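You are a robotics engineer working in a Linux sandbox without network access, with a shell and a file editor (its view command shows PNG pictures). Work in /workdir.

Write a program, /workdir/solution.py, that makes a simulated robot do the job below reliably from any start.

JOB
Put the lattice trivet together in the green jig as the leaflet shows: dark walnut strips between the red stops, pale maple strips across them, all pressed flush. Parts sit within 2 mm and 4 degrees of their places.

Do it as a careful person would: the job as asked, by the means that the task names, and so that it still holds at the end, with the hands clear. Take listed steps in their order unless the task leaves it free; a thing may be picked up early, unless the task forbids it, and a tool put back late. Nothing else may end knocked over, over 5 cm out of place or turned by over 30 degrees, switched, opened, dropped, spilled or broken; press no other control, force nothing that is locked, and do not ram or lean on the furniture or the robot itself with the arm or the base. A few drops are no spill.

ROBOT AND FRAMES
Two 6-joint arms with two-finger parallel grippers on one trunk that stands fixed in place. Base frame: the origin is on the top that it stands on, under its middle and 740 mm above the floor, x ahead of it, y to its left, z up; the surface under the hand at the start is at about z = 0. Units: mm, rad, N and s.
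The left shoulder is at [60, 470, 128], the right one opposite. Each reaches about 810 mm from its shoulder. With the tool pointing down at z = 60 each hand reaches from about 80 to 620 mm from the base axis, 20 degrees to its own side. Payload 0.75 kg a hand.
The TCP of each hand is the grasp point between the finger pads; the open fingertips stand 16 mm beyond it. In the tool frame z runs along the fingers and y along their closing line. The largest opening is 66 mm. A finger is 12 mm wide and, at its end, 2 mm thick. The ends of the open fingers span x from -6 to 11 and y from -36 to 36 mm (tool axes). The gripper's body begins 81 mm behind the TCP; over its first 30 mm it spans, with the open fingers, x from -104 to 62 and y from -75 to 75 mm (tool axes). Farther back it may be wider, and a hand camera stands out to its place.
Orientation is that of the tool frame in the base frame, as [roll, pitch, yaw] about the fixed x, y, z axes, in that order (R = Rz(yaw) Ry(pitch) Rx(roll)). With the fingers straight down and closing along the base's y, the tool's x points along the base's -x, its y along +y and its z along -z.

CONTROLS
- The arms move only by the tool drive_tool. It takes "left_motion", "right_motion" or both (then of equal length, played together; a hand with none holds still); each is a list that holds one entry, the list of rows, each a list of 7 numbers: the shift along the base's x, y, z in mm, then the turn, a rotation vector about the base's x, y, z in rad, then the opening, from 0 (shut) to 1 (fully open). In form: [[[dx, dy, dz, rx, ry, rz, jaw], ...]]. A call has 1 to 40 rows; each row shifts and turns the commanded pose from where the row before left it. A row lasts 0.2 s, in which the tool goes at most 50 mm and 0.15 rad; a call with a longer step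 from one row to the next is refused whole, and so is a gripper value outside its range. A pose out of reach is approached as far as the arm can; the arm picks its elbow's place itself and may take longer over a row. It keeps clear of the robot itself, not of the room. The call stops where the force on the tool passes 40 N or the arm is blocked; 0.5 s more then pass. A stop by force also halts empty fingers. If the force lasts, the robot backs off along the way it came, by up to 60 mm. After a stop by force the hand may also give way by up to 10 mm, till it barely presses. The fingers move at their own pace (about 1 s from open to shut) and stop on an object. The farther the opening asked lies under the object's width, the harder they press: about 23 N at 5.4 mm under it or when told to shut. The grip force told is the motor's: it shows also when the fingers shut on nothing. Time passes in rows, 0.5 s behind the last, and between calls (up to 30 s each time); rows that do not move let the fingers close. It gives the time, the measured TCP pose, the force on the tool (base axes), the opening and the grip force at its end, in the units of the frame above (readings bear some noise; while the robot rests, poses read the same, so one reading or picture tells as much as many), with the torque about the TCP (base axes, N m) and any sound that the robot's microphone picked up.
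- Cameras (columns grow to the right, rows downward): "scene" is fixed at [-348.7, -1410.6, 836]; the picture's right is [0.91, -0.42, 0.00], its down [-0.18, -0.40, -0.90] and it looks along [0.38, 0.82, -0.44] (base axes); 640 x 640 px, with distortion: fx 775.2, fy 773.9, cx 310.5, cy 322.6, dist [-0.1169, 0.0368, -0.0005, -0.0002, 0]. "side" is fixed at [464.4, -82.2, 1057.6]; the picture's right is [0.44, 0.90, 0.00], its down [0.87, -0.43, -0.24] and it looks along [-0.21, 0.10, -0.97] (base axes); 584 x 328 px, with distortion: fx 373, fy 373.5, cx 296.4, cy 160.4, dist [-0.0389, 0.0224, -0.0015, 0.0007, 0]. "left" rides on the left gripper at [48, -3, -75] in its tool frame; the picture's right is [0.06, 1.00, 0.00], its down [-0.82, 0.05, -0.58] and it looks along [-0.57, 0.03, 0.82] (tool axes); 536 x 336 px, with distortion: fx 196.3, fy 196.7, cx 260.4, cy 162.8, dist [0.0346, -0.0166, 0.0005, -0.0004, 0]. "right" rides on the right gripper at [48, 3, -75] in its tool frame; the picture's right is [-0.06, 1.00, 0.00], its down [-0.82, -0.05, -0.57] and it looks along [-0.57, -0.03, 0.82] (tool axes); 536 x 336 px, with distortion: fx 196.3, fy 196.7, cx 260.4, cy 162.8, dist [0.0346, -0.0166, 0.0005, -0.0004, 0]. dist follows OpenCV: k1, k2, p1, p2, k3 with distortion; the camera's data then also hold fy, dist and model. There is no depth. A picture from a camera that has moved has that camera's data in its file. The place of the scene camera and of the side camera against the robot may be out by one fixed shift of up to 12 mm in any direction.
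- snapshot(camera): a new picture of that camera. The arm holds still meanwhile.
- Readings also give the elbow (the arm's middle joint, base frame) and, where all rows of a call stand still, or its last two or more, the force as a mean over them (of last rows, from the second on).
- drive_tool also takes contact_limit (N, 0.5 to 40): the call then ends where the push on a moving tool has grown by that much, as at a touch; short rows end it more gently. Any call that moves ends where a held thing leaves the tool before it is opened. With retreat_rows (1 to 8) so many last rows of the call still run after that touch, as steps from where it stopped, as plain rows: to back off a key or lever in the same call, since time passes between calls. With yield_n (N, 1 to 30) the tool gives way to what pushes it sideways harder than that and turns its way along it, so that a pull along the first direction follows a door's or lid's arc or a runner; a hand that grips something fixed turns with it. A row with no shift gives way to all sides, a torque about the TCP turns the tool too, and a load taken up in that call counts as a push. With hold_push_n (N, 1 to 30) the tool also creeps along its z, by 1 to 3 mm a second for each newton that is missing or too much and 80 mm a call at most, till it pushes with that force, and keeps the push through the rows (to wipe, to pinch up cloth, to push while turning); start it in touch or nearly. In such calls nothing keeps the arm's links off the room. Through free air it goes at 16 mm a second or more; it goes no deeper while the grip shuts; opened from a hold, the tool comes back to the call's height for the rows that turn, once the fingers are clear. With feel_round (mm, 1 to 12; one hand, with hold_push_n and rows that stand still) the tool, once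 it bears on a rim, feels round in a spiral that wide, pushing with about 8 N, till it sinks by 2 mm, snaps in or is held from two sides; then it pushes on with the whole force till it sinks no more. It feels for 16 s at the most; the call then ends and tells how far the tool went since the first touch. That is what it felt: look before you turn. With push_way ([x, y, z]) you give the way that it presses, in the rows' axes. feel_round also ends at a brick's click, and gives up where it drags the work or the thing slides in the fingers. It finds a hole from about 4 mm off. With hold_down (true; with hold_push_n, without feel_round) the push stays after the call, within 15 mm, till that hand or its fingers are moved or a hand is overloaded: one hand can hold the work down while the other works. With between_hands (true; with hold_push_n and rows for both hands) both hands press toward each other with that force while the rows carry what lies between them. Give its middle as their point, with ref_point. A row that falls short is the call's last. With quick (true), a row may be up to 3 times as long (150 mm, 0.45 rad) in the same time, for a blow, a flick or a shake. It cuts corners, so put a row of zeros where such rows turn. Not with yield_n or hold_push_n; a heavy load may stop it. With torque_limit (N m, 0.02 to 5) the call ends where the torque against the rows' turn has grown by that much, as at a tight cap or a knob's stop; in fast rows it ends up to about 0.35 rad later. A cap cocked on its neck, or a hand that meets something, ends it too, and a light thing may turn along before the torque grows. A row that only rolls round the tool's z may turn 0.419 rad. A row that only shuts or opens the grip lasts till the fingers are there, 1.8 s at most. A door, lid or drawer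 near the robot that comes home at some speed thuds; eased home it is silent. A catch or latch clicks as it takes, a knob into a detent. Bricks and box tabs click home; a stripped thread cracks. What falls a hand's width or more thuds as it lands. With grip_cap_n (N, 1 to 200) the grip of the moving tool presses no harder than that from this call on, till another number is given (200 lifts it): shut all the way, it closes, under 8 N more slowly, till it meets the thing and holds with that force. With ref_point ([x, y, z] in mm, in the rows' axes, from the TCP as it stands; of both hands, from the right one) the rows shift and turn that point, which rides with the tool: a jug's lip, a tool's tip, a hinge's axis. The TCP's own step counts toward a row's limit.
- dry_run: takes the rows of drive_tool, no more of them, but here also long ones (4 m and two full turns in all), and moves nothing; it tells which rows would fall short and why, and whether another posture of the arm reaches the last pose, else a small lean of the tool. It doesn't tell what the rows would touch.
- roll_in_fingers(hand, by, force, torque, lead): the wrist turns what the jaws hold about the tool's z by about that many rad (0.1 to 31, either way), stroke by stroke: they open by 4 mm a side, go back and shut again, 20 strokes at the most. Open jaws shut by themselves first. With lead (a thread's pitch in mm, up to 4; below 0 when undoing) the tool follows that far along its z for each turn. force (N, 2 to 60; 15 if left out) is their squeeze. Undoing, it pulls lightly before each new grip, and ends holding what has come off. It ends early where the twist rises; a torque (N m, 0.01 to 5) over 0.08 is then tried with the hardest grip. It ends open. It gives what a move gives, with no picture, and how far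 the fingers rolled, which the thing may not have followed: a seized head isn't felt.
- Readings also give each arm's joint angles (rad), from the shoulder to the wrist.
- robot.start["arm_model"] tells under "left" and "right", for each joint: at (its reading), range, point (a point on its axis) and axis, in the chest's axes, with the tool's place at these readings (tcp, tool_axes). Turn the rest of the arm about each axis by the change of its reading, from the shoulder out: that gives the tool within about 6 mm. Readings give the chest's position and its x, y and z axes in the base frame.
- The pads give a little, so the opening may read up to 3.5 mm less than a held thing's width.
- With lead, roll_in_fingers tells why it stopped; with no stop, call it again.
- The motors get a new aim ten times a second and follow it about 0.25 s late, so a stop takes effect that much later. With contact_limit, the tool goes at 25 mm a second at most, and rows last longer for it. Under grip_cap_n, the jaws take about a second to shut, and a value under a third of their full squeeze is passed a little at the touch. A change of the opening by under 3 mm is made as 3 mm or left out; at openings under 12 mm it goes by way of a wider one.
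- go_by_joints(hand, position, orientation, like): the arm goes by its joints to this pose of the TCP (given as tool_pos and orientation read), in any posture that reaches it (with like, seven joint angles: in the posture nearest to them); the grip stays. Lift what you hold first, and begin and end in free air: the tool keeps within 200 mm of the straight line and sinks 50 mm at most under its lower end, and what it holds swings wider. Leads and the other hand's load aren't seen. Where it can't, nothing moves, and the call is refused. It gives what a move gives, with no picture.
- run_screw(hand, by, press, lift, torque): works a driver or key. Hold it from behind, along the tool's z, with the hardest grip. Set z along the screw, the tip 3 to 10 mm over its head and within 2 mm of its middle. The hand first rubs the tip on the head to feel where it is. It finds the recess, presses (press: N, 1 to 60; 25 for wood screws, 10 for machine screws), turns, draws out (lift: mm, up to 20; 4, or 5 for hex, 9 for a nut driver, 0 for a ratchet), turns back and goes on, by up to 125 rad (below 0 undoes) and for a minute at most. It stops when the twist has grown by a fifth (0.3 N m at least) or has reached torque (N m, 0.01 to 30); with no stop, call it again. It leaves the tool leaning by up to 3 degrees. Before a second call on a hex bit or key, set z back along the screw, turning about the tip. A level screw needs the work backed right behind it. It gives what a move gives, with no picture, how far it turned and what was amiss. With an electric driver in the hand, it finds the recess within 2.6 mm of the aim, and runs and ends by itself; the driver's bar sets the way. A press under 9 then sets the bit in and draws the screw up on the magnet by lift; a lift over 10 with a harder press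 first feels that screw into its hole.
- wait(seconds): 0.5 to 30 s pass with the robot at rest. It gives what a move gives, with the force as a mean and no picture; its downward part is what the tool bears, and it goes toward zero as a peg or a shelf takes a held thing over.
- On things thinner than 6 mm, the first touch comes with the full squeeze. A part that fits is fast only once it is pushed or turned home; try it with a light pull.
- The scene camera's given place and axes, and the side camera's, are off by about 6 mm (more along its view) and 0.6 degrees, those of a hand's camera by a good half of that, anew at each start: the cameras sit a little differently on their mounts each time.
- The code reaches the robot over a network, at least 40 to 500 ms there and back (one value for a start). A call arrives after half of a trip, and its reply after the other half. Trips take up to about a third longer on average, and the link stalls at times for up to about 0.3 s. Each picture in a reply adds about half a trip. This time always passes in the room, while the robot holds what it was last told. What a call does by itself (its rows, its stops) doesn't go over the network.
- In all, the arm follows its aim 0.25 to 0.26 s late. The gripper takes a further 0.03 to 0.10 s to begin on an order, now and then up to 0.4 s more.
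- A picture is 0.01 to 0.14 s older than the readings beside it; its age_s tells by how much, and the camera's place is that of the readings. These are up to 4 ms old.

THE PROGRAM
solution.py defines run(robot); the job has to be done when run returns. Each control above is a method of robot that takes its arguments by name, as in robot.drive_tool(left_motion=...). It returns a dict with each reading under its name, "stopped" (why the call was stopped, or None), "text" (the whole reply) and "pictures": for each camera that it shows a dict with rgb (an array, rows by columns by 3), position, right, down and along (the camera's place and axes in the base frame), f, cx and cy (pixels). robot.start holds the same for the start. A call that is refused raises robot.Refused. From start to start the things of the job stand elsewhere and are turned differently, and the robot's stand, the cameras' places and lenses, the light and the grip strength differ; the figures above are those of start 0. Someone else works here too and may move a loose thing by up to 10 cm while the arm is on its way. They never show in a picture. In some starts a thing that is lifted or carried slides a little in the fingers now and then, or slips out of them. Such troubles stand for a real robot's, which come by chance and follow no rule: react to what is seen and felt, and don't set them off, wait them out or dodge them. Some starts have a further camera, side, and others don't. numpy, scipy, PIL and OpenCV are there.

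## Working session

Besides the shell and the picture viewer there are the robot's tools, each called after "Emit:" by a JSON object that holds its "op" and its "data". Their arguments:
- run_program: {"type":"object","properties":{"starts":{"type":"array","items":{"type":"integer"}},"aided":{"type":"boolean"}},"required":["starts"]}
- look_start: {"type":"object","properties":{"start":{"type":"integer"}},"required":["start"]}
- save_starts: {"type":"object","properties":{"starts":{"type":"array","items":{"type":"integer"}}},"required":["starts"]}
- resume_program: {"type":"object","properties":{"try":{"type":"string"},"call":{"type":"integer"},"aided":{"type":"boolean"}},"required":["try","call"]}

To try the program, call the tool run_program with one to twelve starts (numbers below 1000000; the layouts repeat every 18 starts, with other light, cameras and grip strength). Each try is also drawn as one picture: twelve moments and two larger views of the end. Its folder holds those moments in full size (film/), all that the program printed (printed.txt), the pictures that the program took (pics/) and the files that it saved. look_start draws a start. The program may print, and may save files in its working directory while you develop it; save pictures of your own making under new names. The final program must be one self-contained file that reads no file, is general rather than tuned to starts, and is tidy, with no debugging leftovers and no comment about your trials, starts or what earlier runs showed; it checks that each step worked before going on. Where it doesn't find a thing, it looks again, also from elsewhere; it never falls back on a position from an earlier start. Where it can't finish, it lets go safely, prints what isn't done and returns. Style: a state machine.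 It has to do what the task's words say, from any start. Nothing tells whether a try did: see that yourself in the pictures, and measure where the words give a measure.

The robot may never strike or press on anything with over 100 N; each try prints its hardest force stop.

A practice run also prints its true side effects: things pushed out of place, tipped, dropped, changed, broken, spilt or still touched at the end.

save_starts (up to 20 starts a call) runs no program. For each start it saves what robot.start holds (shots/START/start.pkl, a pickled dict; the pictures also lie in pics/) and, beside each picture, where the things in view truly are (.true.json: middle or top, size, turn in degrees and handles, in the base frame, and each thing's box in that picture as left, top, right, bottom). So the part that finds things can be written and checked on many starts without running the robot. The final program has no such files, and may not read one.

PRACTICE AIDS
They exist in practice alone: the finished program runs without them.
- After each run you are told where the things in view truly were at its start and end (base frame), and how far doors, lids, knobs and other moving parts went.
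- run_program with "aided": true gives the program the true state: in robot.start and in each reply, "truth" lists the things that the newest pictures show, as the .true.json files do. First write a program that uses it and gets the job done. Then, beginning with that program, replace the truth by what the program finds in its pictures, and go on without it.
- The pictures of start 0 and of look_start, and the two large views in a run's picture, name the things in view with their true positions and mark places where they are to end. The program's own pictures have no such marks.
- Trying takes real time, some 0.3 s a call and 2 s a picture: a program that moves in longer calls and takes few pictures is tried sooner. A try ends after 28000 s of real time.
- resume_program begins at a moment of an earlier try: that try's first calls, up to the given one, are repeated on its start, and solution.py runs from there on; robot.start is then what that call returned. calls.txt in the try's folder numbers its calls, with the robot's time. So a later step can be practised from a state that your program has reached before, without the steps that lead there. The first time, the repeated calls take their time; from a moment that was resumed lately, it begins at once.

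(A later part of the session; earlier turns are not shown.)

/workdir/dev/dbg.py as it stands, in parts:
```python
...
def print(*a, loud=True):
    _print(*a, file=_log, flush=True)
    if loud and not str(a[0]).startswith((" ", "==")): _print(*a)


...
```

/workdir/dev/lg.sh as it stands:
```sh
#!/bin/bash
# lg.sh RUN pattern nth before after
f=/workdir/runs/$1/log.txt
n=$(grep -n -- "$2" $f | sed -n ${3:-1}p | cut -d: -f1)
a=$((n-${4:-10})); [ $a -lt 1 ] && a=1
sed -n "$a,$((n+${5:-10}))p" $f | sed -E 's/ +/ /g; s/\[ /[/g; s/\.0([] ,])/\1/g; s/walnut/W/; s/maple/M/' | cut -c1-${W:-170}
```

Emit:
{"op": "run_program", "data": {"starts": [40,42,43,44,45,46,47,48,49,50,51,52], "aided": true}}

```text
start 40: the program ran to its end; ended at 791 s after 472 calls; force stops 0; side effects: none; picture: runs/026_start40/film.png
truly, at the start (base frame, mm): long walnut strip middle [321.0, -8.0, 9.0], turned 6.0 degrees; long walnut strip middle [352.0, 98.0, 9.0], turned -2.0 degrees; long walnut strip middle [359.0, 131.0, 9.0], turned 0.0 degrees; short walnut strip middle [392.0, 33.0, 9.0], turned 0.0 degrees; short walnut strip middle [245.0, 170.0, 9.0], turned -3.0 degrees; long maple strip middle [308.0, -328.0, 9.0], turned -11.0 degrees; long maple strip middle [394.0, -434.0, 9.0], turned 1.0 degrees; long maple strip middle [391.0, -493.0, 9.0], turned 13.0 degrees; short maple strip middle [392.0, -384.0, 9.0], turned -5.0 degrees; short maple strip middle [362.0, -617.0, 9.0], turned -5.0 degrees; leaflet middle [619.0, -159.0, 133.0], turned -94.0 degrees; buffing cloth middle [390.0, 365.0, 21.0], its own corners [[401.0, 362.0, 1.0], [413.0, 439.0, 1.0], [317.0, 379.0, 1.0], [355.0, 245.0, 10.0]], 19% lying open
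truly, at the end (base frame, mm): long walnut strip middle [329.0, -170.0, 21.0], turned 90.0 degrees; long walnut strip middle [371.0, -170.0, 21.0], turned 90.0 degrees; long walnut strip middle [413.0, -170.0, 21.0], turned 90.0 degrees; short walnut strip middle [287.0, -170.0, 21.0], turned 90.0 degrees; short walnut strip middle [455.0, -170.0, 21.0], turned -90.0 degrees; long maple strip middle [371.0, -212.0, 21.0], turned 0.0 degrees; long maple strip middle [371.0, -170.0, 21.0], turned 0.0 degrees; long maple strip middle [370.0, -128.0, 21.0], turned 0.0 degrees; short maple strip middle [371.0, -254.0, 21.0], turned 0.0 degrees; short maple strip middle [370.0, -86.0, 21.0], turned 0.0 degrees; buffing cloth middle [390.0, 365.0, 21.0], its own corners [[401.0, 362.0, 1.0], [413.0, 439.0, 1.0], [317.0, 379.0, 1.0], [355.0, 245.0, 10.0]], 19% lying open; cork rubbing block middle [516.0, 710.0, 25.0], turned -70.0 degrees; wax pot middle [341.0, 825.0, 27.0], turned -90.0 degrees; leaflet middle [619.0, -159.0, 133.0], turned -94.0 degrees; tung oil bottle middle [461.0, 830.0, 47.0], turned -90.0 degrees
All ten strips lie flush in their places.

start 42: the program ran to its end; ended at 806 s after 504 calls; force stops 0; side effects: none; picture: runs/026_start42/film.png
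truly, at the start (base frame, mm): long walnut strip middle [260.0, 89.0, 9.0], turned -3.0 degrees; long walnut strip middle [313.0, 190.0, 9.0], turned -4.0 degrees; long walnut strip middle [296.0, 226.0, 9.0], turned 0.0 degrees; short walnut strip middle [236.0, 134.0, 9.0], turned 10.0 degrees; short walnut strip middle [296.0, 286.0, 9.0], turned -13.0 degrees; long maple strip middle [237.0, -245.0, 9.0], turned 0.0 degrees; long maple strip middle [242.0, -330.0, 9.0], turned -6.0 degrees; long maple strip middle [255.0, -380.0, 9.0], turned -2.0 degrees; short maple strip middle [250.0, -281.0, 9.0], turned -1.0 degrees; short maple strip middle [317.0, -426.0, 9.0], turned 14.0 degrees; leaflet middle [529.0, -131.0, 133.0], turned -91.0 degrees; buffing cloth middle [290.0, 465.0, 21.0], its own corners [[301.0, 462.0, 1.0], [313.0, 539.0, 1.0], [217.0, 479.0, 1.0], [255.0, 345.0, 10.0]], 19% lying open
truly, at the end (base frame, mm): long walnut strip middle [313.0, -70.0, 21.0], turned -90.0 degrees; long walnut strip middle [229.0, -70.0, 21.0], turned -90.0 degrees; long walnut strip middle [271.0, -70.0, 21.0], turned -90.0 degrees; short walnut strip middle [187.0, -70.0, 21.0], turned -90.0 degrees; short walnut strip middle [355.0, -70.0, 21.0], turned -90.0 degrees; long maple strip middle [271.0, -112.0, 21.0], turned 0.0 degrees; long maple strip middle [271.0, -70.0, 21.0], turned 0.0 degrees; long maple strip middle [271.0, -28.0, 21.0], turned 180.0 degrees; short maple strip middle [271.0, -154.0, 21.0], turned 0.0 degrees; short maple strip middle [271.0, 14.0, 21.0], turned 0.0 degrees; buffing cloth middle [290.0, 465.0, 21.0], its own corners [[301.0, 462.0, 1.0], [313.0, 539.0, 1.0], [217.0, 479.0, 1.0], [255.0, 345.0, 10.0]], 19% lying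 open; leaflet middle [529.0, -131.0, 133.0], turned -91.0 degrees; tread board middle [146.0, -786.0, 9.0], turned -1.0 degrees; cork rubbing block middle [416.0, 810.0, 25.0], turned -70.0 degrees
The strip has shifted in the fingers.
All ten strips lie flush in their places.

start 43: the program ran to its end; ended at 1075 s after 677 calls; force stops 0; side effects: none; picture: runs/026_start43/film.png
truly, at the start (base frame, mm): long walnut strip middle [358.0, 200.0, 9.0], turned -4.0 degrees; long walnut strip middle [321.0, 298.0, 9.0], turned -1.0 degrees; long walnut strip middle [360.0, 341.0, 9.0], turned 2.0 degrees; short walnut strip middle [322.0, 261.0, 9.0], turned -1.0 degrees; short walnut strip middle [278.0, 398.0, 9.0], turned -17.0 degrees; long maple strip middle [330.0, -136.0, 9.0], turned 3.0 degrees; long maple strip middle [371.0, -235.0, 9.0], turned 2.0 degrees; long maple strip middle [359.0, -271.0, 9.0], turned 0.0 degrees; short maple strip middle [284.0, -185.0, 9.0], turned 4.0 degrees; short maple strip middle [385.0, -364.0, 9.0], turned -120.0 degrees; leaflet middle [630.0, 20.0, 133.0], turned -89.0 degrees; buffing cloth middle [390.0, 565.0, 21.0], its own corners [[401.0, 562.0, 1.0], [413.0, 639.0, 1.0], [317.0, 579.0, 1.0], [355.0, 445.0, 10.0]], 19% lying open
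truly, at the end (base frame, mm): long walnut strip middle [413.0, 30.0, 21.0], turned -90.0 degrees; long walnut strip middle [329.0, 30.0, 21.0], turned -90.0 degrees; long walnut strip middle [371.0, 30.0, 21.0], turned -90.0 degrees; short walnut strip middle [287.0, 30.0, 21.0], turned -90.0 degrees; short walnut strip middle [455.0, 30.0, 21.0], turned -90.0 degrees; long maple strip middle [371.0, -12.0, 21.0], turned 0.0 degrees; long maple strip middle [371.0, 30.0, 21.0], turned 0.0 degrees; long maple strip middle [371.0, 72.0, 21.0], turned -180.0 degrees; short maple strip middle [371.0, -54.0, 21.0], turned 0.0 degrees; short maple strip middle [371.0, 115.0, 21.0], turned 0.0 degrees; buffing cloth middle [390.0, 565.0, 21.0], its own corners [[401.0, 562.0, 1.0], [413.0, 639.0, 1.0], [317.0, 579.0, 1.0], [355.0, 445.0, 10.0]], 19% lying open; tread board middle [246.0, -686.0, 9.0], turned -1.0 degrees; leg board middle [301.0, -855.0, 60.0], turned -92.0 degrees
CARRY: stopped in row 6 (left hand): the held thing left the tool; the commanded pose is now the measured one
The strip no longer lies as it did.
The strip has shifted in the fingers.
The long walnut strip in row -1 is not in its place.
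The short walnut strip in row +2 is not in its place.
All ten strips lie flush in their places.

start 44: the program ran to its end; ended at 735 s after 491 calls; force stops 0; side effects: none; picture: runs/026_start44/film.png
truly, at the start (base frame, mm): long walnut strip middle [363.0, 202.0, 9.0], turned -4.0 degrees; long walnut strip middle [279.0, 283.0, 9.0], turned 1.0 degrees; long walnut strip middle [416.0, 335.0, 9.0], turned 1.0 degrees; short walnut strip middle [357.0, 245.0, 9.0], turned -2.0 degrees; short walnut strip middle [442.0, 417.0, 9.0], turned 25.0 degrees; long maple strip middle [341.0, -127.0, 9.0], turned 0.0 degrees; long maple strip middle [357.0, -225.0, 9.0], turned 2.0 degrees; long maple strip middle [359.0, -264.0, 9.0], turned 2.0 degrees; short maple strip middle [382.0, -173.0, 9.0], turned 9.0 degrees; short maple strip middle [350.0, -337.0, 9.0], turned -27.0 degrees; leaflet middle [622.0, 52.0, 133.0], turned -89.0 degrees; buffing cloth middle [390.0, 565.0, 21.0], its own corners [[401.0, 562.0, 1.0], [413.0, 639.0, 1.0], [317.0, 579.0, 1.0], [355.0, 445.0, 10.0]], 19% lying open
truly, at the end (base frame, mm): long walnut strip middle [371.0, 30.0, 21.0], turned -90.0 degrees; long walnut strip middle [329.0, 30.0, 21.0], turned -90.0 degrees; long walnut strip middle [413.0, 30.0, 21.0], turned -90.0 degrees; short walnut strip middle [287.0, 30.0, 21.0], turned -90.0 degrees; short walnut strip middle [455.0, 30.0, 21.0], turned -90.0 degrees; long maple strip middle [370.0, 72.0, 21.0], turned 180.0 degrees; long maple strip middle [371.0, -12.0, 21.0], turned 0.0 degrees; long maple strip middle [371.0, 30.0, 21.0], turned 0.0 degrees; short maple strip middle [370.0, -54.0, 21.0], turned 0.0 degrees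; short maple strip middle [371.0, 115.0, 21.0], turned 180.0 degrees; buffing cloth middle [390.0, 565.0, 21.0], its own corners [[401.0, 562.0, 1.0], [413.0, 639.0, 1.0], [317.0, 579.0, 1.0], [355.0, 445.0, 10.0]], 19% lying open; tread board middle [246.0, -686.0, 9.0], turned -1.0 degrees; leg board middle [301.0, -855.0, 60.0], turned -92.0 degrees
The strip no longer lies as it did.
GRIP: something is in the way
All ten strips lie flush in their places.

start 45: the program ran to its end; ended at 941 s after 619 calls; force stops 0; side effects: none; picture: runs/026_start45/film.png
truly, at the start (base frame, mm): long walnut strip middle [359.0, 95.0, 9.0], turned -7.0 degrees; long walnut strip middle [290.0, 196.0, 9.0], turned -3.0 degrees; long walnut strip middle [345.0, 243.0, 9.0], turned 0.0 degrees; short walnut strip middle [335.0, 145.0, 9.0], turned 2.0 degrees; short walnut strip middle [425.0, 294.0, 9.0], turned 16.0 degrees; long maple strip middle [271.0, -217.0, 9.0], turned 0.0 degrees; long maple strip middle [342.0, -317.0, 9.0], turned -3.0 degrees; long maple strip middle [257.0, -397.0, 9.0], turned -4.0 degrees; short maple strip middle [349.0, -274.0, 9.0], turned -1.0 degrees; short maple strip middle [354.0, -471.0, 9.0], turned -167.0 degrees; leaflet middle [580.0, -114.0, 133.0], turned -89.0 degrees; buffing cloth middle [340.0, 465.0, 21.0], its own corners [[351.0, 462.0, 1.0], [363.0, 539.0, 1.0], [266.0, 479.0, 1.0], [305.0, 345.0, 10.0]], 19% lying open
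truly, at the end (base frame, mm): long walnut strip middle [363.0, -69.0, 21.0], turned -90.0 degrees; long walnut strip middle [279.0, -69.0, 21.0], turned -90.0 degrees; long walnut strip middle [321.0, -69.0, 21.0], turned -90.0 degrees; short walnut strip middle [237.0, -70.0, 21.0], turned -90.0 degrees; short walnut strip middle [405.0, -70.0, 21.0], turned -90.0 degrees; long maple strip middle [321.0, -112.0, 21.0], turned 0.0 degrees; long maple strip middle [321.0, -70.0, 21.0], turned 0.0 degrees; long maple strip middle [321.0, -28.0, 21.0], turned 0.0 degrees; short maple strip middle [321.0, -154.0, 21.0], turned 0.0 degrees; short maple strip middle [321.0, 15.0, 21.0], turned 0.0 degrees; buffing cloth middle [340.0, 465.0, 21.0], its own corners [[351.0, 462.0, 1.0], [363.0, 539.0, 1.0], [266.0, 479.0, 1.0], [305.0, 345.0, 10.0]], 19% lying open; tread board middle [196.0, -786.0, 9.0], turned 0.0 degrees; cork rubbing block middle [466.0, 810.0, 25.0], turned -70.0 degrees
The strip no longer lies as it did.
The strip has shifted in the fingers.
The short maple strip in row +2 does not go in.
The strip has shifted in the fingers.
All ten strips lie flush in their places.

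start 46: the program ran to its end; ended at 1538 s after 857 calls; force stops 0; side effects: none; picture: runs/026_start46/film.png
truly, at the start (base frame, mm): long walnut strip middle [284.0, 46.0, 9.0], turned -4.0 degrees; long walnut strip middle [269.0, 130.0, 9.0], turned 1.0 degrees; long walnut strip middle [331.0, 174.0, 9.0], turned -1.0 degrees; short walnut strip middle [207.0, 89.0, 9.0], turned 6.0 degrees; short walnut strip middle [276.0, 258.0, 9.0], turned 13.0 degrees; long maple strip middle [274.0, -284.0, 9.0], turned -8.0 degrees; long maple strip middle [223.0, -378.0, 9.0], turned 2.0 degrees; long maple strip middle [317.0, -419.0, 9.0], turned -1.0 degrees; short maple strip middle [286.0, -339.0, 9.0], turned -3.0 degrees; short maple strip middle [301.0, -488.0, 9.0], turned -33.0 degrees; leaflet middle [517.0, -183.0, 133.0], turned -90.0 degrees; buffing cloth middle [290.0, 415.0, 21.0], its own corners [[301.0, 412.0, 1.0], [313.0, 489.0, 1.0], [217.0, 429.0, 1.0], [255.0, 295.0, 10.0]], 19% lying open
truly, at the end (base frame, mm): long walnut strip middle [313.0, -120.0, 21.0], turned -90.0 degrees; long walnut strip middle [271.0, -120.0, 21.0], turned -90.0 degrees; long walnut strip middle [229.0, -120.0, 21.0], turned -90.0 degrees; short walnut strip middle [187.0, -120.0, 21.0], turned -90.0 degrees; short walnut strip middle [355.0, -120.0, 21.0], turned 90.0 degrees; long maple strip middle [271.0, -162.0, 21.0], turned 0.0 degrees; long maple strip middle [271.0, -78.0, 21.0], turned -180.0 degrees; long maple strip middle [271.0, -120.0, 21.0], turned 0.0 degrees; short maple strip middle [270.0, -205.0, 21.0], turned 0.0 degrees; short maple strip middle [270.0, -36.0, 21.0], turned 0.0 degrees; buffing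 cloth middle [290.0, 415.0, 21.0], its own corners [[301.0, 412.0, 1.0], [313.0, 489.0, 1.0], [217.0, 429.0, 1.0], [255.0, 295.0, 10.0]], 19% lying open; leaflet middle [517.0, -183.0, 133.0], turned -90.0 degrees; cork rubbing block middle [416.0, 760.0, 25.0], turned -70.0 degrees; tread board middle [146.0, -836.0, 9.0], turned -1.0 degrees
CARRY: stopped in row 7 (left hand): the held thing left the tool; the commanded pose is now the measured one
The strip has shifted in the fingers.
The short walnut strip in row +2 is not in its place.
The strip has shifted in the fingers.
The short walnut strip in row +2 is not in its place.
The strip no longer lies as it did.
The strip has shifted in the fingers.
The strip no longer lies as it did.
The strip has shifted in the fingers.
All ten strips lie flush in their places.

start 47: the program ran to its end; ended at 793 s after 478 calls; force stops 0; side effects: none; picture: runs/026_start47/film.png
truly, at the start (base frame, mm): long walnut strip middle [298.0, 96.0, 9.0], turned -173.0 degrees; long walnut strip middle [286.0, 191.0, 9.0], turned 178.0 degrees; long walnut strip middle [363.0, 234.0, 9.0], turned 177.0 degrees; short walnut strip middle [296.0, 146.0, 9.0], turned 4.0 degrees; short walnut strip middle [391.0, 315.0, 9.0], turned 17.0 degrees; long maple strip middle [321.0, -236.0, 9.0], turned 0.0 degrees; long maple strip middle [212.0, -336.0, 9.0], turned 1.0 degrees; long maple strip middle [268.0, -405.0, 9.0], turned -17.0 degrees; short maple strip middle [228.0, -277.0, 9.0], turned 5.0 degrees; short maple strip middle [408.0, -511.0, 9.0], turned 152.0 degrees; leaflet middle [567.0, -61.0, 133.0], turned -89.0 degrees; buffing cloth middle [340.0, 465.0, 21.0], its own corners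 [[351.0, 462.0, 1.0], [363.0, 539.0, 1.0], [266.0, 479.0, 1.0], [305.0, 345.0, 10.0]], 19% lying open
truly, at the end (base frame, mm): long walnut strip middle [321.0, -70.0, 21.0], turned 90.0 degrees; long walnut strip middle [279.0, -70.0, 21.0], turned 90.0 degrees; long walnut strip middle [363.0, -69.0, 21.0], turned 90.0 degrees; short walnut strip middle [237.0, -70.0, 21.0], turned -90.0 degrees; short walnut strip middle [405.0, -70.0, 21.0], turned -90.0 degrees; long maple strip middle [321.0, -112.0, 21.0], turned 0.0 degrees; long maple strip middle [321.0, -70.0, 21.0], turned -180.0 degrees; long maple strip middle [321.0, -28.0, 21.0], turned -180.0 degrees; short maple strip middle [321.0, -154.0, 21.0], turned 0.0 degrees; short maple strip middle [320.0, 14.0, 21.0], turned -180.0 degrees; buffing cloth middle [340.0, 465.0, 21.0], its own corners [[351.0, 462.0, 1.0], [363.0, 539.0, 1.0], [266.0, 479.0, 1.0], [305.0, 345.0, 10.0]], 19% lying open; tread board middle [196.0, -786.0, 9.0], turned 0.0 degrees; cork rubbing block middle [466.0, 810.0, 25.0], turned -70.0 degrees
All ten strips lie flush in their places.

start 48: the program ran to its end; ended at 768 s after 451 calls; force stops 0; side effects: none; picture: runs/026_start48/film.png
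truly, at the start (base frame, mm): long walnut strip middle [315.0, 89.0, 9.0], turned -2.0 degrees; long walnut strip middle [233.0, 198.0, 9.0], turned 0.0 degrees; long walnut strip middle [302.0, 238.0, 9.0], turned 4.0 degrees; short walnut strip middle [305.0, 132.0, 9.0], turned -4.0 degrees; short walnut strip middle [399.0, 294.0, 9.0], turned 168.0 degrees; long maple strip middle [327.0, -241.0, 9.0], turned 5.0 degrees; long maple strip middle [348.0, -316.0, 9.0], turned 180.0 degrees; long maple strip middle [267.0, -374.0, 9.0], turned -8.0 degrees; short maple strip middle [300.0, -281.0, 9.0], turned -1.0 degrees; short maple strip middle [353.0, -464.0, 9.0], turned -42.0 degrees; leaflet middle [575.0, -37.0, 133.0], turned -89.0 degrees; buffing cloth middle [340.0, 465.0, 21.0], its own corners [[351.0, 462.0, 1.0], [363.0, 539.0, 1.0], [267.0, 479.0, 1.0], [305.0, 345.0, 10.0]], 19% lying open
truly, at the end (base frame, mm): long walnut strip middle [363.0, -70.0, 21.0], turned -90.0 degrees; long walnut strip middle [279.0, -70.0, 21.0], turned -90.0 degrees; long walnut strip middle [321.0, -70.0, 21.0], turned -90.0 degrees; short walnut strip middle [236.0, -70.0, 21.0], turned -90.0 degrees; short walnut strip middle [405.0, -70.0, 21.0], turned 90.0 degrees; long maple strip middle [321.0, -112.0, 21.0], turned 0.0 degrees; long maple strip middle [321.0, -70.0, 21.0], turned 180.0 degrees; long maple strip middle [321.0, -28.0, 21.0], turned 0.0 degrees; short maple strip middle [321.0, -154.0, 21.0], turned 0.0 degrees; short maple strip middle [321.0, 14.0, 21.0], turned 0.0 degrees; buffing cloth middle [340.0, 465.0, 21.0], its own corners [[351.0, 462.0, 1.0], [363.0, 539.0, 1.0], [267.0, 479.0, 1.0], [305.0, 345.0, 10.0]], 19% lying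 open; tread board middle [196.0, -786.0, 9.0], turned -1.0 degrees
All ten strips lie flush in their places.

start 49: the program ran to its end; ended at 751 s after 511 calls; force stops 0; side effects: none; picture: runs/026_start49/film.png
truly, at the start (base frame, mm): long walnut strip middle [338.0, 143.0, 9.0], turned -8.0 degrees; long walnut strip middle [265.0, 232.0, 9.0], turned -4.0 degrees; long walnut strip middle [368.0, 283.0, 9.0], turned 5.0 degrees; short walnut strip middle [300.0, 191.0, 9.0], turned -1.0 degrees; short walnut strip middle [230.0, 362.0, 9.0], turned 32.0 degrees; long maple strip middle [316.0, -188.0, 9.0], turned 5.0 degrees; long maple strip middle [311.0, -278.0, 9.0], turned -5.0 degrees; long maple strip middle [302.0, -333.0, 9.0], turned 2.0 degrees; short maple strip middle [331.0, -235.0, 9.0], turned 3.0 degrees; short maple strip middle [315.0, -381.0, 9.0], turned -15.0 degrees; leaflet middle [566.0, -76.0, 133.0], turned -88.0 degrees; buffing cloth middle [340.0, 515.0, 21.0], its own corners [[351.0, 512.0, 1.0], [363.0, 589.0, 1.0], [266.0, 529.0, 1.0], [305.0, 395.0, 10.0]], 19% lying open
truly, at the end (base frame, mm): long walnut strip middle [321.0, -19.0, 21.0], turned -90.0 degrees; long walnut strip middle [279.0, -20.0, 21.0], turned -90.0 degrees; long walnut strip middle [363.0, -19.0, 21.0], turned -90.0 degrees; short walnut strip middle [237.0, -20.0, 21.0], turned -90.0 degrees; short walnut strip middle [405.0, -20.0, 21.0], turned -90.0 degrees; long maple strip middle [321.0, -62.0, 21.0], turned 0.0 degrees; long maple strip middle [321.0, -20.0, 21.0], turned 0.0 degrees; long maple strip middle [321.0, 22.0, 21.0], turned 0.0 degrees; short maple strip middle [321.0, -104.0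, 21.0], turned 0.0 degrees; short maple strip middle [320.0, 65.0, 21.0], turned -180.0 degrees; buffing cloth middle [340.0, 515.0, 21.0], its own corners [[351.0, 512.0, 1.0], [363.0, 589.0, 1.0], [266.0, 529.0, 1.0], [305.0, 395.0, 10.0]], 19% lying open; tread board middle [196.0, -736.0, 9.0], turned 0.0 degrees
The strip has shifted in the fingers.
All ten strips lie flush in their places.

start 50: the program ran to its end; ended at 777 s after 497 calls; force stops 0; side effects: none; picture: runs/026_start50/film.png
truly, at the start (base frame, mm): long walnut strip middle [195.0, 92.0, 9.0], turned 2.0 degrees; long walnut strip middle [342.0, 182.0, 9.0], turned -3.0 degrees; long walnut strip middle [289.0, 221.0, 9.0], turned 0.0 degrees; short walnut strip middle [222.0, 137.0, 9.0], turned -8.0 degrees; short walnut strip middle [250.0, 300.0, 9.0], turned 162.0 degrees; long maple strip middle [311.0, -228.0, 9.0], turned 0.0 degrees; long maple strip middle [232.0, -335.0, 9.0], turned -1.0 degrees; long maple strip middle [328.0, -403.0, 9.0], turned -2.0 degrees; short maple strip middle [317.0, -300.0, 9.0], turned 3.0 degrees; short maple strip middle [231.0, -520.0, 9.0], turned 77.0 degrees; leaflet middle [563.0, -172.0, 133.0], turned -89.0 degrees; buffing cloth middle [340.0, 465.0, 21.0], its own corners [[351.0, 462.0, 1.0], [363.0, 539.0, 1.0], [266.0, 479.0, 1.0], [305.0, 345.0, 10.0]], 19% lying open
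truly, at the end (base frame, mm): long walnut strip middle [363.0, -70.0, 21.0], turned -90.0 degrees; long walnut strip middle [321.0, -70.0, 21.0], turned -90.0 degrees; long walnut strip middle [279.0, -70.0, 21.0], turned -90.0 degrees; short walnut strip middle [237.0, -70.0, 21.0], turned -90.0 degrees; short walnut strip middle [405.0, -70.0, 21.0], turned 90.0 degrees; long maple strip middle [321.0, -112.0, 21.0], turned 0.0 degrees; long maple strip middle [321.0, -28.0, 21.0], turned 0.0 degrees; long maple strip middle [321.0, -70.0, 21.0], turned 0.0 degrees; short maple strip middle [321.0, -154.0, 21.0], turned 0.0 degrees; short maple strip middle [320.0, 14.0, 21.0], turned -180.0 degrees; buffing cloth middle [340.0, 465.0, 21.0], its own corners [[351.0, 462.0, 1.0], [363.0, 539.0, 1.0], [266.0, 479.0, 1.0], [305.0, 345.0, 10.0]], 19% lying open; leaflet middle [563.0, -172.0, 133.0], turned -89.0 degrees; tread board middle [196.0, -786.0, 9.0], turned 0.0 degrees; cork rubbing block middle [466.0, 810.0, 25.0], turned -70.0 degrees
The strip no longer lies as it did.
All ten strips lie flush in their places.

start 51: the program ran to its end; ended at 1016 s after 670 calls; force stops 0; side effects: none; picture: runs/026_start51/film.png
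truly, at the start (base frame, mm): long walnut strip middle [189.0, 81.0, 9.0], turned 5.0 degrees; long walnut strip middle [234.0, 191.0, 9.0], turned 0.0 degrees; long walnut strip middle [219.0, 229.0, 9.0], turned 2.0 degrees; short walnut strip middle [278.0, 126.0, 9.0], turned 2.0 degrees; short walnut strip middle [300.0, 295.0, 9.0], turned 32.0 degrees; long maple strip middle [206.0, -222.0, 9.0], turned -2.0 degrees; long maple strip middle [175.0, -317.0, 9.0], turned -2.0 degrees; long maple strip middle [260.0, -355.0, 9.0], turned 0.0 degrees; short maple strip middle [326.0, -268.0, 9.0], turned 7.0 degrees; short maple strip middle [246.0, -446.0, 9.0], turned -114.0 degrees; leaflet middle [530.0, -94.0, 133.0], turned -90.0 degrees; buffing cloth middle [290.0, 465.0, 21.0], its own corners [[301.0, 462.0, 1.0], [313.0, 539.0, 1.0], [216.0, 479.0, 1.0], [255.0, 345.0, 10.0]], 19% lying open
truly, at the end (base frame, mm): long walnut strip middle [313.0, -70.0, 21.0], turned -90.0 degrees; long walnut strip middle [229.0, -70.0, 21.0], turned -90.0 degrees; long walnut strip middle [271.0, -70.0, 21.0], turned -90.0 degrees; short walnut strip middle [355.0, -70.0, 21.0], turned -90.0 degrees; short walnut strip middle [187.0, -70.0, 21.0], turned -90.0 degrees; long maple strip middle [271.0, -112.0, 21.0], turned 0.0 degrees; long maple strip middle [271.0, -28.0, 21.0], turned -180.0 degrees; long maple strip middle [271.0, -70.0, 21.0], turned 0.0 degrees; short maple strip middle [271.0, -154.0, 21.0], turned 0.0 degrees; short maple strip middle [270.0, 14.0, 21.0], turned -180.0 degrees; buffing cloth middle [290.0, 465.0, 21.0], its own corners [[301.0, 462.0, 1.0], [313.0, 539.0, 1.0], [216.0, 479.0, 1.0], [255.0, 345.0, 10.0]], 19% lying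 open; tread board middle [146.0, -786.0, 9.0], turned 0.0 degrees; cork rubbing block middle [416.0, 810.0, 25.0], turned -70.0 degrees; leaflet middle [530.0, -94.0, 133.0], turned -90.0 degrees
CARRY: stopped in row 7 (left hand): the held thing left the tool; the commanded pose is now the measured one
A fallen strip has been tipped over.
The strip no longer lies as it did.
The strip has shifted in the fingers.
The short walnut strip in row +2 is not in its place.
All ten strips lie flush in their places.

start 52: the program ran to its end; ended at 989 s after 554 calls; force stops 0; side effects: none; picture: runs/026_start52/film.png
truly, at the start (base frame, mm): long walnut strip middle [317.0, 37.0, 9.0], turned 8.0 degrees; long walnut strip middle [380.0, 133.0, 9.0], turned 3.0 degrees; long walnut strip middle [355.0, 185.0, 9.0], turned -3.0 degrees; short walnut strip middle [292.0, 87.0, 9.0], turned 2.0 degrees; short walnut strip middle [284.0, 255.0, 9.0], turned 15.0 degrees; long maple strip middle [348.0, -288.0, 9.0], turned 1.0 degrees; long maple strip middle [475.0, -381.0, 9.0], turned 2.0 degrees; long maple strip middle [348.0, -434.0, 9.0], turned 11.0 degrees; short maple strip middle [302.0, -337.0, 9.0], turned -2.0 degrees; short maple strip middle [486.0, -545.0, 9.0], turned 7.0 degrees; leaflet middle [623.0, -55.0, 133.0], turned -92.0 degrees; buffing cloth middle [390.0, 415.0, 21.0], its own corners [[401.0, 412.0, 1.0], [413.0, 489.0, 1.0], [317.0, 429.0, 1.0], [355.0, 295.0, 10.0]], 19% lying open
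truly, at the end (base frame, mm): long walnut strip middle [329.0, -120.0, 21.0], turned 90.0 degrees; long walnut strip middle [413.0, -120.0, 21.0], turned -90.0 degrees; long walnut strip middle [371.0, -120.0, 21.0], turned -90.0 degrees; short walnut strip middle [286.0, -120.0, 21.0], turned -90.0 degrees; short walnut strip middle [455.0, -120.0, 21.0], turned -90.0 degrees; long maple strip middle [371.0, -162.0, 21.0], turned 0.0 degrees; long maple strip middle [370.0, -78.0, 21.0], turned 0.0 degrees; long maple strip middle [370.0, -120.0, 21.0], turned 0.0 degrees; short maple strip middle [371.0, -204.0, 21.0], turned 0.0 degrees; short maple strip middle [371.0, -36.0, 21.0], turned 0.0 degrees; buffing cloth middle [390.0, 415.0, 21.0], its own corners [[401.0, 412.0, 1.0], [413.0, 489.0, 1.0], [317.0, 429.0, 1.0], [355.0, 295.0, 10.0]], 19% lying open; cork rubbing block middle [516.0, 760.0, 25.0], turned -70.0 degrees; tread board middle [246.0, -836.0, 9.0], turned -1.0 degrees
CARRY: stopped in row 8 (right hand): the held thing left the tool; the commanded pose is now the measured one
All ten strips lie flush in their places.
```

```bash
cd /workdir; W=150 dev/lg.sh 026_start51 "is not in its place" 1 32 8 | grep -v "hover\|inhand\| over"
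```

```text
 slot3-2 W 124 [187.6 -71.7 20.7] 91 sup 0.96 61 roll 0 like 0.82 [0, 1] truth 124 [187, -70, 21] -90 tilt 0 [12, 30]
 check short W strip in row -2 [-0.1 -0.1 -0.6 -0.1 -0.2 -0. ]
 look 83 right [(295, 0.98), (113, 0.94), (63, 0.98)] err [1.5 -1.5 0.4 -0.1 0.4 -0. ]
 slot3+2 W 124 [355.4 -68.4 21. ] 91.1 sup 0 0 roll 0 like 0 [0, 0] truth 124 [362, -70, 21] -93 tilt 0 [12, 30]
 slot3+2 W 124 [355.4 -68.4 21. ] 91.1 sup 0 0 roll 0 like 0 [0, 0] truth 124 [362, -70, 21] -93 tilt 0 [12, 30]
 check short W strip in row +2 None
 slot3-1 W 208 [229.3 -71.1 19.1] 91 sup 0.92 106 roll 0 like 0.82 [0, 0] truth 208 [229, -70, 21] -90 tilt 0 [12, 30]
 check long W strip in row -1 [-0.3 0.3 -3.9 -0.4 -0.1 -0. ]
 look 84 right [(409, 0.98), (185, 0.77), (93, 0.96), (58, 0.98), (69, 1.0), (26, 0.12)] err [1.1 -0.3 -0.2 -0.2 0.3 0. ]
 slot3+2 W 124 [357.3 -67.7 27.6] 90.3 sup 0.68 47 roll 0 like 0 [0, 0] truth 124 [362, -70, 21] -93 tilt 0 [12, 30]
 slot3+2 W 124 [360.7 -67.8 21.9] 88.2 sup 0.97 32 roll 0 like 0.69 [0, 0] truth 124 [362, -70, 21] -93 tilt 0 [12, 30]
 check short W strip in row +2 [0.5 -2.2 0.7 0.4 -8.5 1.2]
 slot3-1 W 208 [229.3 -70.6 20.3] 91.1 sup 0.94 190 roll 0 like 0.99 [1, 0] truth 208 [229, -70, 21] -90 tilt 0 [12, 30]
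 check long W strip in row -1 [0.2 0.1 -0.2 0.2 0.1 -1.3]
== PLAN t=647.7 pic=84
== CHECK t=647.7 pic=84
 look 85 right [(411, 0.98), (93, 0.99), (70, 1.0), (94, 0.96), (71, 0.98), (65, 0.63)] err [1.4 -1.7 -0.3 0. 0.5 0. ]
 slot3+2 W 124 [355.5 -68.2 19.9] 91.1 sup 0.64 63 roll 0 like 0.4 [0, 0] truth 124 [362, -70, 21] -93 tilt 0 [12, 30]
 slot3+2 W 124 [355.5 -68.2 19.9] 91 sup 0.62 61 roll 0 like 0.4 [0, 0] truth 124 [362, -70, 21] -93 tilt 0 [12, 30]
 check short W strip in row +2 None
 look 86 right [(328, 0.98), (40, 1.0), (54, 0.98), (96, 0.9), (30, 0.9), (110, 0.31)] err [0.7 -0.7 -0.2 0.2 0.4 -0. ]
 slot3+2 W 124 [354.9 -68.6 19.6] 90.7 sup 0.39 105 roll 0 like 0.31 [0, 0] truth 124 [362, -70, 21] -93 tilt 0 [12, 30]
 slot3+2 W 124 [362. -69.6 21.7] 87.7 sup 0.99 123 roll 0 like 0.89 [0, 1] truth 124 [362, -70, 21] -93 tilt 0 [12, 30]
 check short W strip in row +2 [-1.2 -2.9 1.1 -1.4 -10.2 0.3]
 look 87 right [(366, 0.98), (49, 0.97), (78, 0.98), (104, 0.99), (29, 0.97), (106, 0.22)] err [1.1 -0. -0.9 -0.2 0.5 0.1]
 slot3+2 W 124 [354. -68.4 20.1] 91 sup 0.37 116 roll 0 like 0 [1, 0] truth 124 [362, -70, 21] -93 tilt 0 [12, 30]
 slot3+2 W 124 [362.1 -68. 21.1] 87.9 sup 0.96 72 roll 0 like 0.94 [1, 0] truth 124 [362, -70, 21] -93 tilt 0 [12, 30]
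 check short W strip in row +2 [0.4 -3.3 -0.2 0.2 -10.1 0.3]
 look 88 left [(291, 0.98), (100, 0.98), (41, 0.22)] err [-0. 0.1 -0.2 -0.1 -0.1 -0. ]
 slot3+2 W 124 [355.5 -68.2 19.1] 91.3 sup 0.34 40 roll 0 like 0.77 [0, 0] truth 124 [362, -70, 21] -93 tilt 0 [12, 30]
 slot3+2 W 124 [361.7 -68.3 21.1] 88.2 sup 1 41 roll 0 like 0 [1, 0] truth 124 [362, -70, 21] -93 tilt 0 [12, 30]
 check short W strip in row +2 None
The short W strip in row +2 is not in its place.
== PLAN t=685.3 pic=88
 move right 1 short W strip in row +2 [362.1 -68. 21.1] 87.9 [355.4 -68.4 21. ] 91.1 [-18. 0. 13.5] roll 0 way [[91, 0], [84, 0]]
== GRIP t=689.9 pic=88
 look 89 right [(405, 0.96), (44, 0.96), (47, 0.97), (97, 0.92), (41, 0.95)] err [0.4 -0.9 -0.4 0.2 0.4 0. ]
 grip W 124 [362.1 -69.6 21.8] 87.7 sup 1 122 roll 0 like 0.97 [0, 1] truth 124 [362, -70, 21] -93 tilt 0 [12, 30]
 grip [362.1 -69.6 21.8] [2.5 13.4 -74.8 0.1 0.2 -1.1]
 look 90 right [(216, 0.94), (18, 0.61), (41, 0.93), (34, 0.94)] err [0.1 -0.7 -0.9 0.3 0.5 0. ]
 grip W 124 [362. -69.7 21.7] 87.8 sup 0.98 116 roll 0 like 0.78 [0, 1] truth 124 [362, -70, 21] -93 tilt 0 [12, 30]
```

```bash
cd /workdir; for k in 1 2; do W=150 dev/lg.sh 026_start46 "is not in its place" $k 22 5 | grep -v "hover\|inhand\| over\|look"; echo; done
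```

```text
 check short W strip in row +2 [0.2 -1.8 0.1 0.2 -1.3 0.1]
 slot3+2 W 124 [353.6 -121.2 21.3] 90.4 sup 1 28 roll 0 like 0 [0, 1] truth 124 [357, -120, 21] -90 tilt 0 [12, 30]
 slot3+2 W 124 [354.6 -120.5 20.1] 90.7 sup 1 28 roll 0 like 0.8 [0, 1] truth 124 [357, -120, 21] -90 tilt 0 [12, 30]
 check short W strip in row +2 [0.7 -2.6 -1.1 0.7 -1.8 -0.8]
 slot3-1 W 208 [226.8 -122.6 21.9] 90.4 sup 0.96 97 roll 0 like 0.44 [0, 1] truth 208 [229, -120, 21] -90 tilt 0 [12, 30]
 check long W strip in row -1 [-0.6 -0.5 1.4 -0.6 -0.3 0.3]
 slot3-2 W 124 [184.9 -122.1 20.7] 90.4 sup 0.97 27 roll 0 like 0.51 [0, 1] truth 124 [187, -120, 21] -90 tilt 0 [12, 30]
 check short W strip in row -2 [0.1 -0.6 0.1 0.1 -0.4 -0.7]
 slot3+0 W 208 [268.3 -122.6 20.6] 90.2 sup 0.91 185 roll 0 like 0.76 [0, 0] truth 208 [271, -120, 21] -90 tilt 0 [12, 30]
 check long W strip in row +0 [-0.9 0.3 -2.3 -0.9 -0. 1.4]
== PLAN t=655.3 pic=73
== CHECK t=655.3 pic=73
 slot3+2 W 124 [354.4 -121.3 20.7] 90.4 sup 0.95 123 roll 0 like 0.82 [0, 1] truth 124 [357, -120, 21] -90 tilt 0 [12, 30]
 check short W strip in row +2 [-0.1 -2.2 -0.4 -0.1 -2. -0.3]
 slot3+2 W 124 [352.4 -121.3 18.1] 90.3 sup 0.84 63 roll 0 like 0.78 [0, 0] truth 124 [357, -120, 21] -90 tilt 0 [12, 30]
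 check short W strip in row +2 [-0.1 0.1 -3.3 -0.1 -0.1 -2.5]
 slot3+2 W 124 [354.2 -121.1 20.1] 90.2 sup 0.94 118 roll 0 like 0.99 [0, 0] truth 124 [357, -120, 21] -90 tilt 0 [12, 30]
 check short W strip in row +2 [0.2 -1.7 -0.5 0.2 -1.9 -1.3]
The short W strip in row +2 is not in its place.
== PLAN t=679.7 pic=76
== PRESS t=679.7 pic=76
 pressed [-1.7 0.7 0.7] F [-2.3 -3.5 5.3]

 check long W strip in row -1 [0.3 0.3 -1.3 0.3 -0.4 -0.6]
 slot3-2 W 124 [184.7 -122.3 20.3] 90.3 sup 0.96 28 roll 0 like 0.5 [0, 1] truth 124 [187, -120, 21] -90 tilt 0 [12, 30]
 check short W strip in row -2 [-0.1 -0.3 -0.7 -0.1 -0.4 -0.8]
 slot3+0 W 208 [268.4 -121.9 19.6] 90.2 sup 0.91 186 roll 0 like 0.85 [0, 0] truth 208 [271, -120, 21] -90 tilt 0 [12, 30]
 check long W strip in row +0 [-0.2 0.2 -4.8 -0.3 -0.2 1.9]
 slot3+2 W 124 [352.4 -121.2 21. ] 90.3 sup 0 0 roll 0 like 0 [0, 0] truth 124 [358, -120, 21] -89 tilt 0 [12, 30]
 slot3+2 W 124 [352.4 -121.2 21. ] 90.3 sup 0 0 roll 0 like 0 [0, 0] truth 124 [358, -120, 21] -89 tilt 0 [12, 30]
 check short W strip in row +2 None
 slot3+0 W 208 [268.5 -121.9 20.2] 90.2 sup 0.88 106 roll 0 like 0.94 [0, 0] truth 208 [271, -120, 21] -90 tilt 0 [12, 30]
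 check long W strip in row +0 [-0.2 0.1 -1.4 -0.2 -0.3 -0.2]
== PLAN t=841 pic=96
== CHECK t=841 pic=96
 slot3+2 W 124 [352.7 -121.3 18.6] 90.5 sup 0.78 59 roll 0 like 0.65 [0, 0] truth 124 [358, -120, 21] -89 tilt 0 [12, 30]
 check short W strip in row +2 [-0.1 -0.4 -2.4 -0.1 -0.1 -2.4]
 slot3+2 W 124 [355.7 -121.1 20.2] 90.9 sup 0.98 122 roll 0 like 0.82 [0, 1] truth 124 [358, -120, 21] -89 tilt 0 [12, 30]
 check short W strip in row +2 [0.1 -4. -1.2 0.1 -2.7 -0.4]
 slot3+2 W 124 [355.4 -121. 19.9] 90.8 sup 0.96 122 roll 0 like 0.95 [1, 0] truth 124 [358, -120, 21] -89 tilt 0 [12, 30]
 check short W strip in row +2 [0.2 -3.6 -1.1 0.2 -2.5 -1. ]
The short W strip in row +2 is not in its place.
== PLAN t=860.3 pic=99
 move right 1 short W strip in row +2 [355.4 -121. 19.9] 90.8 [352.4 -121.2 21. ] 90.3 [-18. 0. 13.5] roll 0 way [[87, 0], [84, -0]]
== GRIP t=860.3 pic=99
 grip W 124 [356. -121.3 21.1] 90.8 sup 0.98 118 roll 0 like 0.92 [0, 0] truth 124 [358, -120, 21] -89 tilt 0 [12, 30]
```

```bash
cd /workdir; cat > dev/t42.py <<'E'
import re,glob,sys
for f in sorted(glob.glob('/workdir/runs/02[5-9]_*/log.txt')):
    L=open(f).read().split('\n')
    for i,l in enumerate(L):
        if l.startswith('   move') and 'short walnut strip in row' in l:
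            row=re.search(r'row ([+-]\d)',l)[1]; out=[]
            for m in L[i+1:i+80]:
                if m.startswith('   move') : break
                if m.startswith('   down'): out.append('down '+re.sub(r'\s+',' ',m[9:]).replace('[ ','['))
                if m.startswith('   pressed'): out.append('p'+re.sub(r'\s+',' ',m[11:]).replace('[ ','[').split(' F')[0])
                if m.startswith('   check short walnut strip in row '+row) and 'None' not in m:
                    v=[float(x) for x in re.findall(r'-?\d+\.\d*',m.split('[')[1])]; out.append(f'chk {v[1]} {v[4]}'); break
            if out: print(f[14:25],l.split()[1][0],row,' '.join(out)[-140:])
E
python dev/t42.py
```

```text
025_start35 l -2 down  [0.4 0.1 -0.5 0.4 -0.1 -0.6] F [-1.2 1.9 9.7] p[0. 0.4 -0.2] p[0.1 0.5 -0.3] chk -0.0 -0.2
025_start35 l +2 down  [-0. 0.1 -0.9 -0. 0.2 -0.5] F [1.8 -2.3 10.1] p[0.8 -0.5 1. ] p[0.8 -0.3 1.1] chk -0.1 -0.3
025_start38 l -2 down  [-0.4 -0. -0.7 -0.4 0.8 -0.7] F [-0.6 -0.5 9.4] p[-0.9 -0.1 -0.5] p[-0.9 0. -0.6] chk -0.3 -0.0
025_start38 l +2  -1.3 2.1 -0.7 -1.3 5.6] F [2.6 -3.9 5.4] down  [0.1 -0.8 -0.9 0.1 -0.7 -0.2] F [-2.5 1.4 8. ] p[-0.5 -0.7 1.3] p[-0.5 -0.7 1.2] chk 0.2 0.1
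026_start40 r -2 down  [-0.1 -0.3 0.8 -0.1 -0. 3.8] F [0. 0.7 8.3] p[0.4 0.5 1.7] p[0.3 0.5 1.5] chk -0.7 -0.4
026_start40 r +2 down  [-0.5 0.6 -0.8 -0.5 0.8 -0.7] F [4.7 3.3 7.8] p[-0.3 -0.2 -0.8] p[-0.4 -0.2 -0.8] chk 0.3 0.4
026_start42 l -2 down  [-0.4 0.8 -0.7 -0.4 0.7 -0.6] F [0.9 -0.9 8.2] p[0.6 -0.1 1.1] p[0.5 0.2 0.9] chk 0.1 -0.4
026_start42 l +2 down  [-0.1 -0.8 2.2 -0.1 -1.4 3.4] F [3.1 -4.4 6. ] p[0.4 0.4 0.2] p[-0.1 0.5 -0.1] chk -0.1 0.1
026_start43 l -2 down  [-0.4 0.3 -0.7 -0.4 0.3 -0.7] F [-1.2 0.3 6.8] p[-0.3 0.2 -0.5] p[-0.3 0.3 -0.6] chk 0.4 0.3
026_start43 l +2 6 -0.6 3.1 -0.6 -0.3 4.5] F [3.2 -2.3 3.3] down  [0.1 -0.6 -0.2 0.1 -0.3 0.1] F [-2.1 0.6 4.6] p[1.6 -0.6 0.8] p[1.6 -0.6 0.8] chk -0.3 -0.1
026_start43 l +2 down  [-0.1 -0.7 -0.9 -0.1 0.1 -0.6] F [-2. 1.8 6. ] p[0.1 0.2 1.1] p[-0.6 0.5 0.8] chk 0.2 0.1
026_start44 l -2 down  [-0.2 -0.2 0.5 -0.2 0.4 -0.8] F [2.3 -2.6 10.4] p[-0.3 0.2 -0.2] p[-0.4 0.2 -0.3] chk -0.5 0.0
026_start44 l +2 down  [-0.1 -0.5 -0.1 -0.2 -0.7 2.3] F [0.2 -1.8 6. ] p[1.9 0. 0.7] p[1.9 0. 0.6] chk 0.6 0.7
026_start45 l -2 down  [-0.5 -0.1 -0.3 -0.5 -0.6 -0.6] F [0. -3.2 8.1] p[-0.5 -0.6 1. ] p[-0.4 -0.5 0.9] chk 0.6 0.1
026_start45 r +2 down  [-0.4 0.6 -1.1 -0.4 0.9 -0.7] F [3.5 4.8 6.8] p[0.9 1.2 1.3] p[1. 1.1 1.2] chk 0.5 0.2
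026_start46 l -2 down  [-0.3 0.2 -0.5 -0.3 0.5 -0.6] F [0.7 -5.7 7. ] p[1.3 -0.5 1. ] p[1.3 -0.5 0.9] chk -0.6 -0.7
026_start46 r +2 down  [0.1 0.3 -1.2 0. -0.1 2.1] F [0.7 2.5 7.8] p[0.4 0.5 1.1] p[0.3 0.4 0.9] chk -0.6 -1.2
026_start46 r +2 down  [2.3 -0.9 6. 2.2 -0.3 11.2] F [0.6 0.9 9.6]
026_start46 r +2 down  [0.2 -0.1 -0.4 0.2 -0.3 -0.5] F [1.9 2.9 9.7] p[0.8 0.6 0.8] p[0.7 0.5 0.7] chk -0.1 -0.5
026_start47 l -2 down  [-0.5 -0.1 -0.1 -0.5 0. -0.7] F [-1.7 4.2 7.6] p[-0.4 -0.4 1.2] p[-0.4 -0.4 1. ] chk 0.7 -0.7
026_start47 r +2   [-0.8 2.1 2.7 -0.8 2. 3.7] F [3.6 3.4 13.7] down  [-0.6 0.2 0.9 -0.6 0.7 2.6] F [-1.5 -1.1 9. ] p[1.5 0.2 0.8] p[1.2 0.1 0.8] chk -0.2 0.6
026_start48 l -2 down  [-0.2 -0.4 -0.6 -0.2 -0.5 -0.4] F [1.2 -0.5 8.7] p[0.2 -0.3 -0. ] p[0.2 -0.1 -0.2] chk 0.7 0.5
026_start48 r +2 down  [-0.5 -0.2 -1.2 -0.5 -0.1 -0.4] F [-1. -0.7 7.1] p[0.7 0.3 1.4] p[0.5 0.1 1.3] chk -0.1 0.1
026_start49 l -2  -1.7 -0.8 -0.5 -2.1 -0.5] F [-0.4 -2.4 5.3] down  [0.2 -1.2 -0.8 0.2 -1.2 -0.5] F [1. -1.6 8. ] p[-0.7 0.3 0.2] p[-0.7 0.3 0. ] chk 1.2 1.2
026_start49 l +2 [-0.1 -1.8 3.9 -0.1 -1.5 2. ] F [0.9 -0.8 2.9] down  [-0. -0.7 0.1 -0. -0.9 -0.1] F [3.2 -4.4 3.9] p[0.8 0.2 0.9] p[0.8 0.2 0.8] chk 0.3 0.0
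026_start50 l -2 down  [-0.3 0.5 -0.3 -0.3 0.9 -0.5] F [-0.5 0.9 6.7] p[-1.3 -0.3 0.5] p[-1.3 -0.3 0.4] chk -0.3 0.1
026_start50 r +2 down  [-0.7 0.5 -0.3 -0.7 0.4 -0.1] F [-2.6 -3.1 8.7] p[-0.3 -0.1 -0.3] p[-0.3 -0.2 -0.5] chk 0.6 0.5
026_start51 l -2 down  [-0.5 -0.8 -0.7 -0.5 -1. 0.7] F [0. 2. 5.] p[0.3 -0.7 1.1] p[0.2 -0.7 1. ] chk 1.1 1.2
026_start51 l +2 down  [0.3 0.9 -0.9 0.3 1. 2.3] F [0.7 -1.1 7.3] p[-0.4 1. 0.2] p[-0.6 0.9 0.1] chk -0.9 -0.9
026_start51 r +2 down  [-0.5 -0.6 -0.6 -0.5 -0.6 -0.5] F [0.9 2.5 7.1] p[0.8 0.6 0.5] p[0.8 0.5 0.5] chk -0.2 0.2
026_start52 r -2 down  [0.2 -0.7 -0.8 0.2 -0.6 -0.7] F [0.3 -0.3 9.7] p[-0.8 -1.1 -1.1] p[-0.7 -1.1 -1.2] chk -0.0 -0.2
026_start52 r +2 down  [-0.1 -0.4 -1. -0.1 -0.2 -0.3] F [-0.4 1.1 7.5] p[0.9 -0. 1.2] p[0.9 -0. 1.1] chk 0.3 0.4
```

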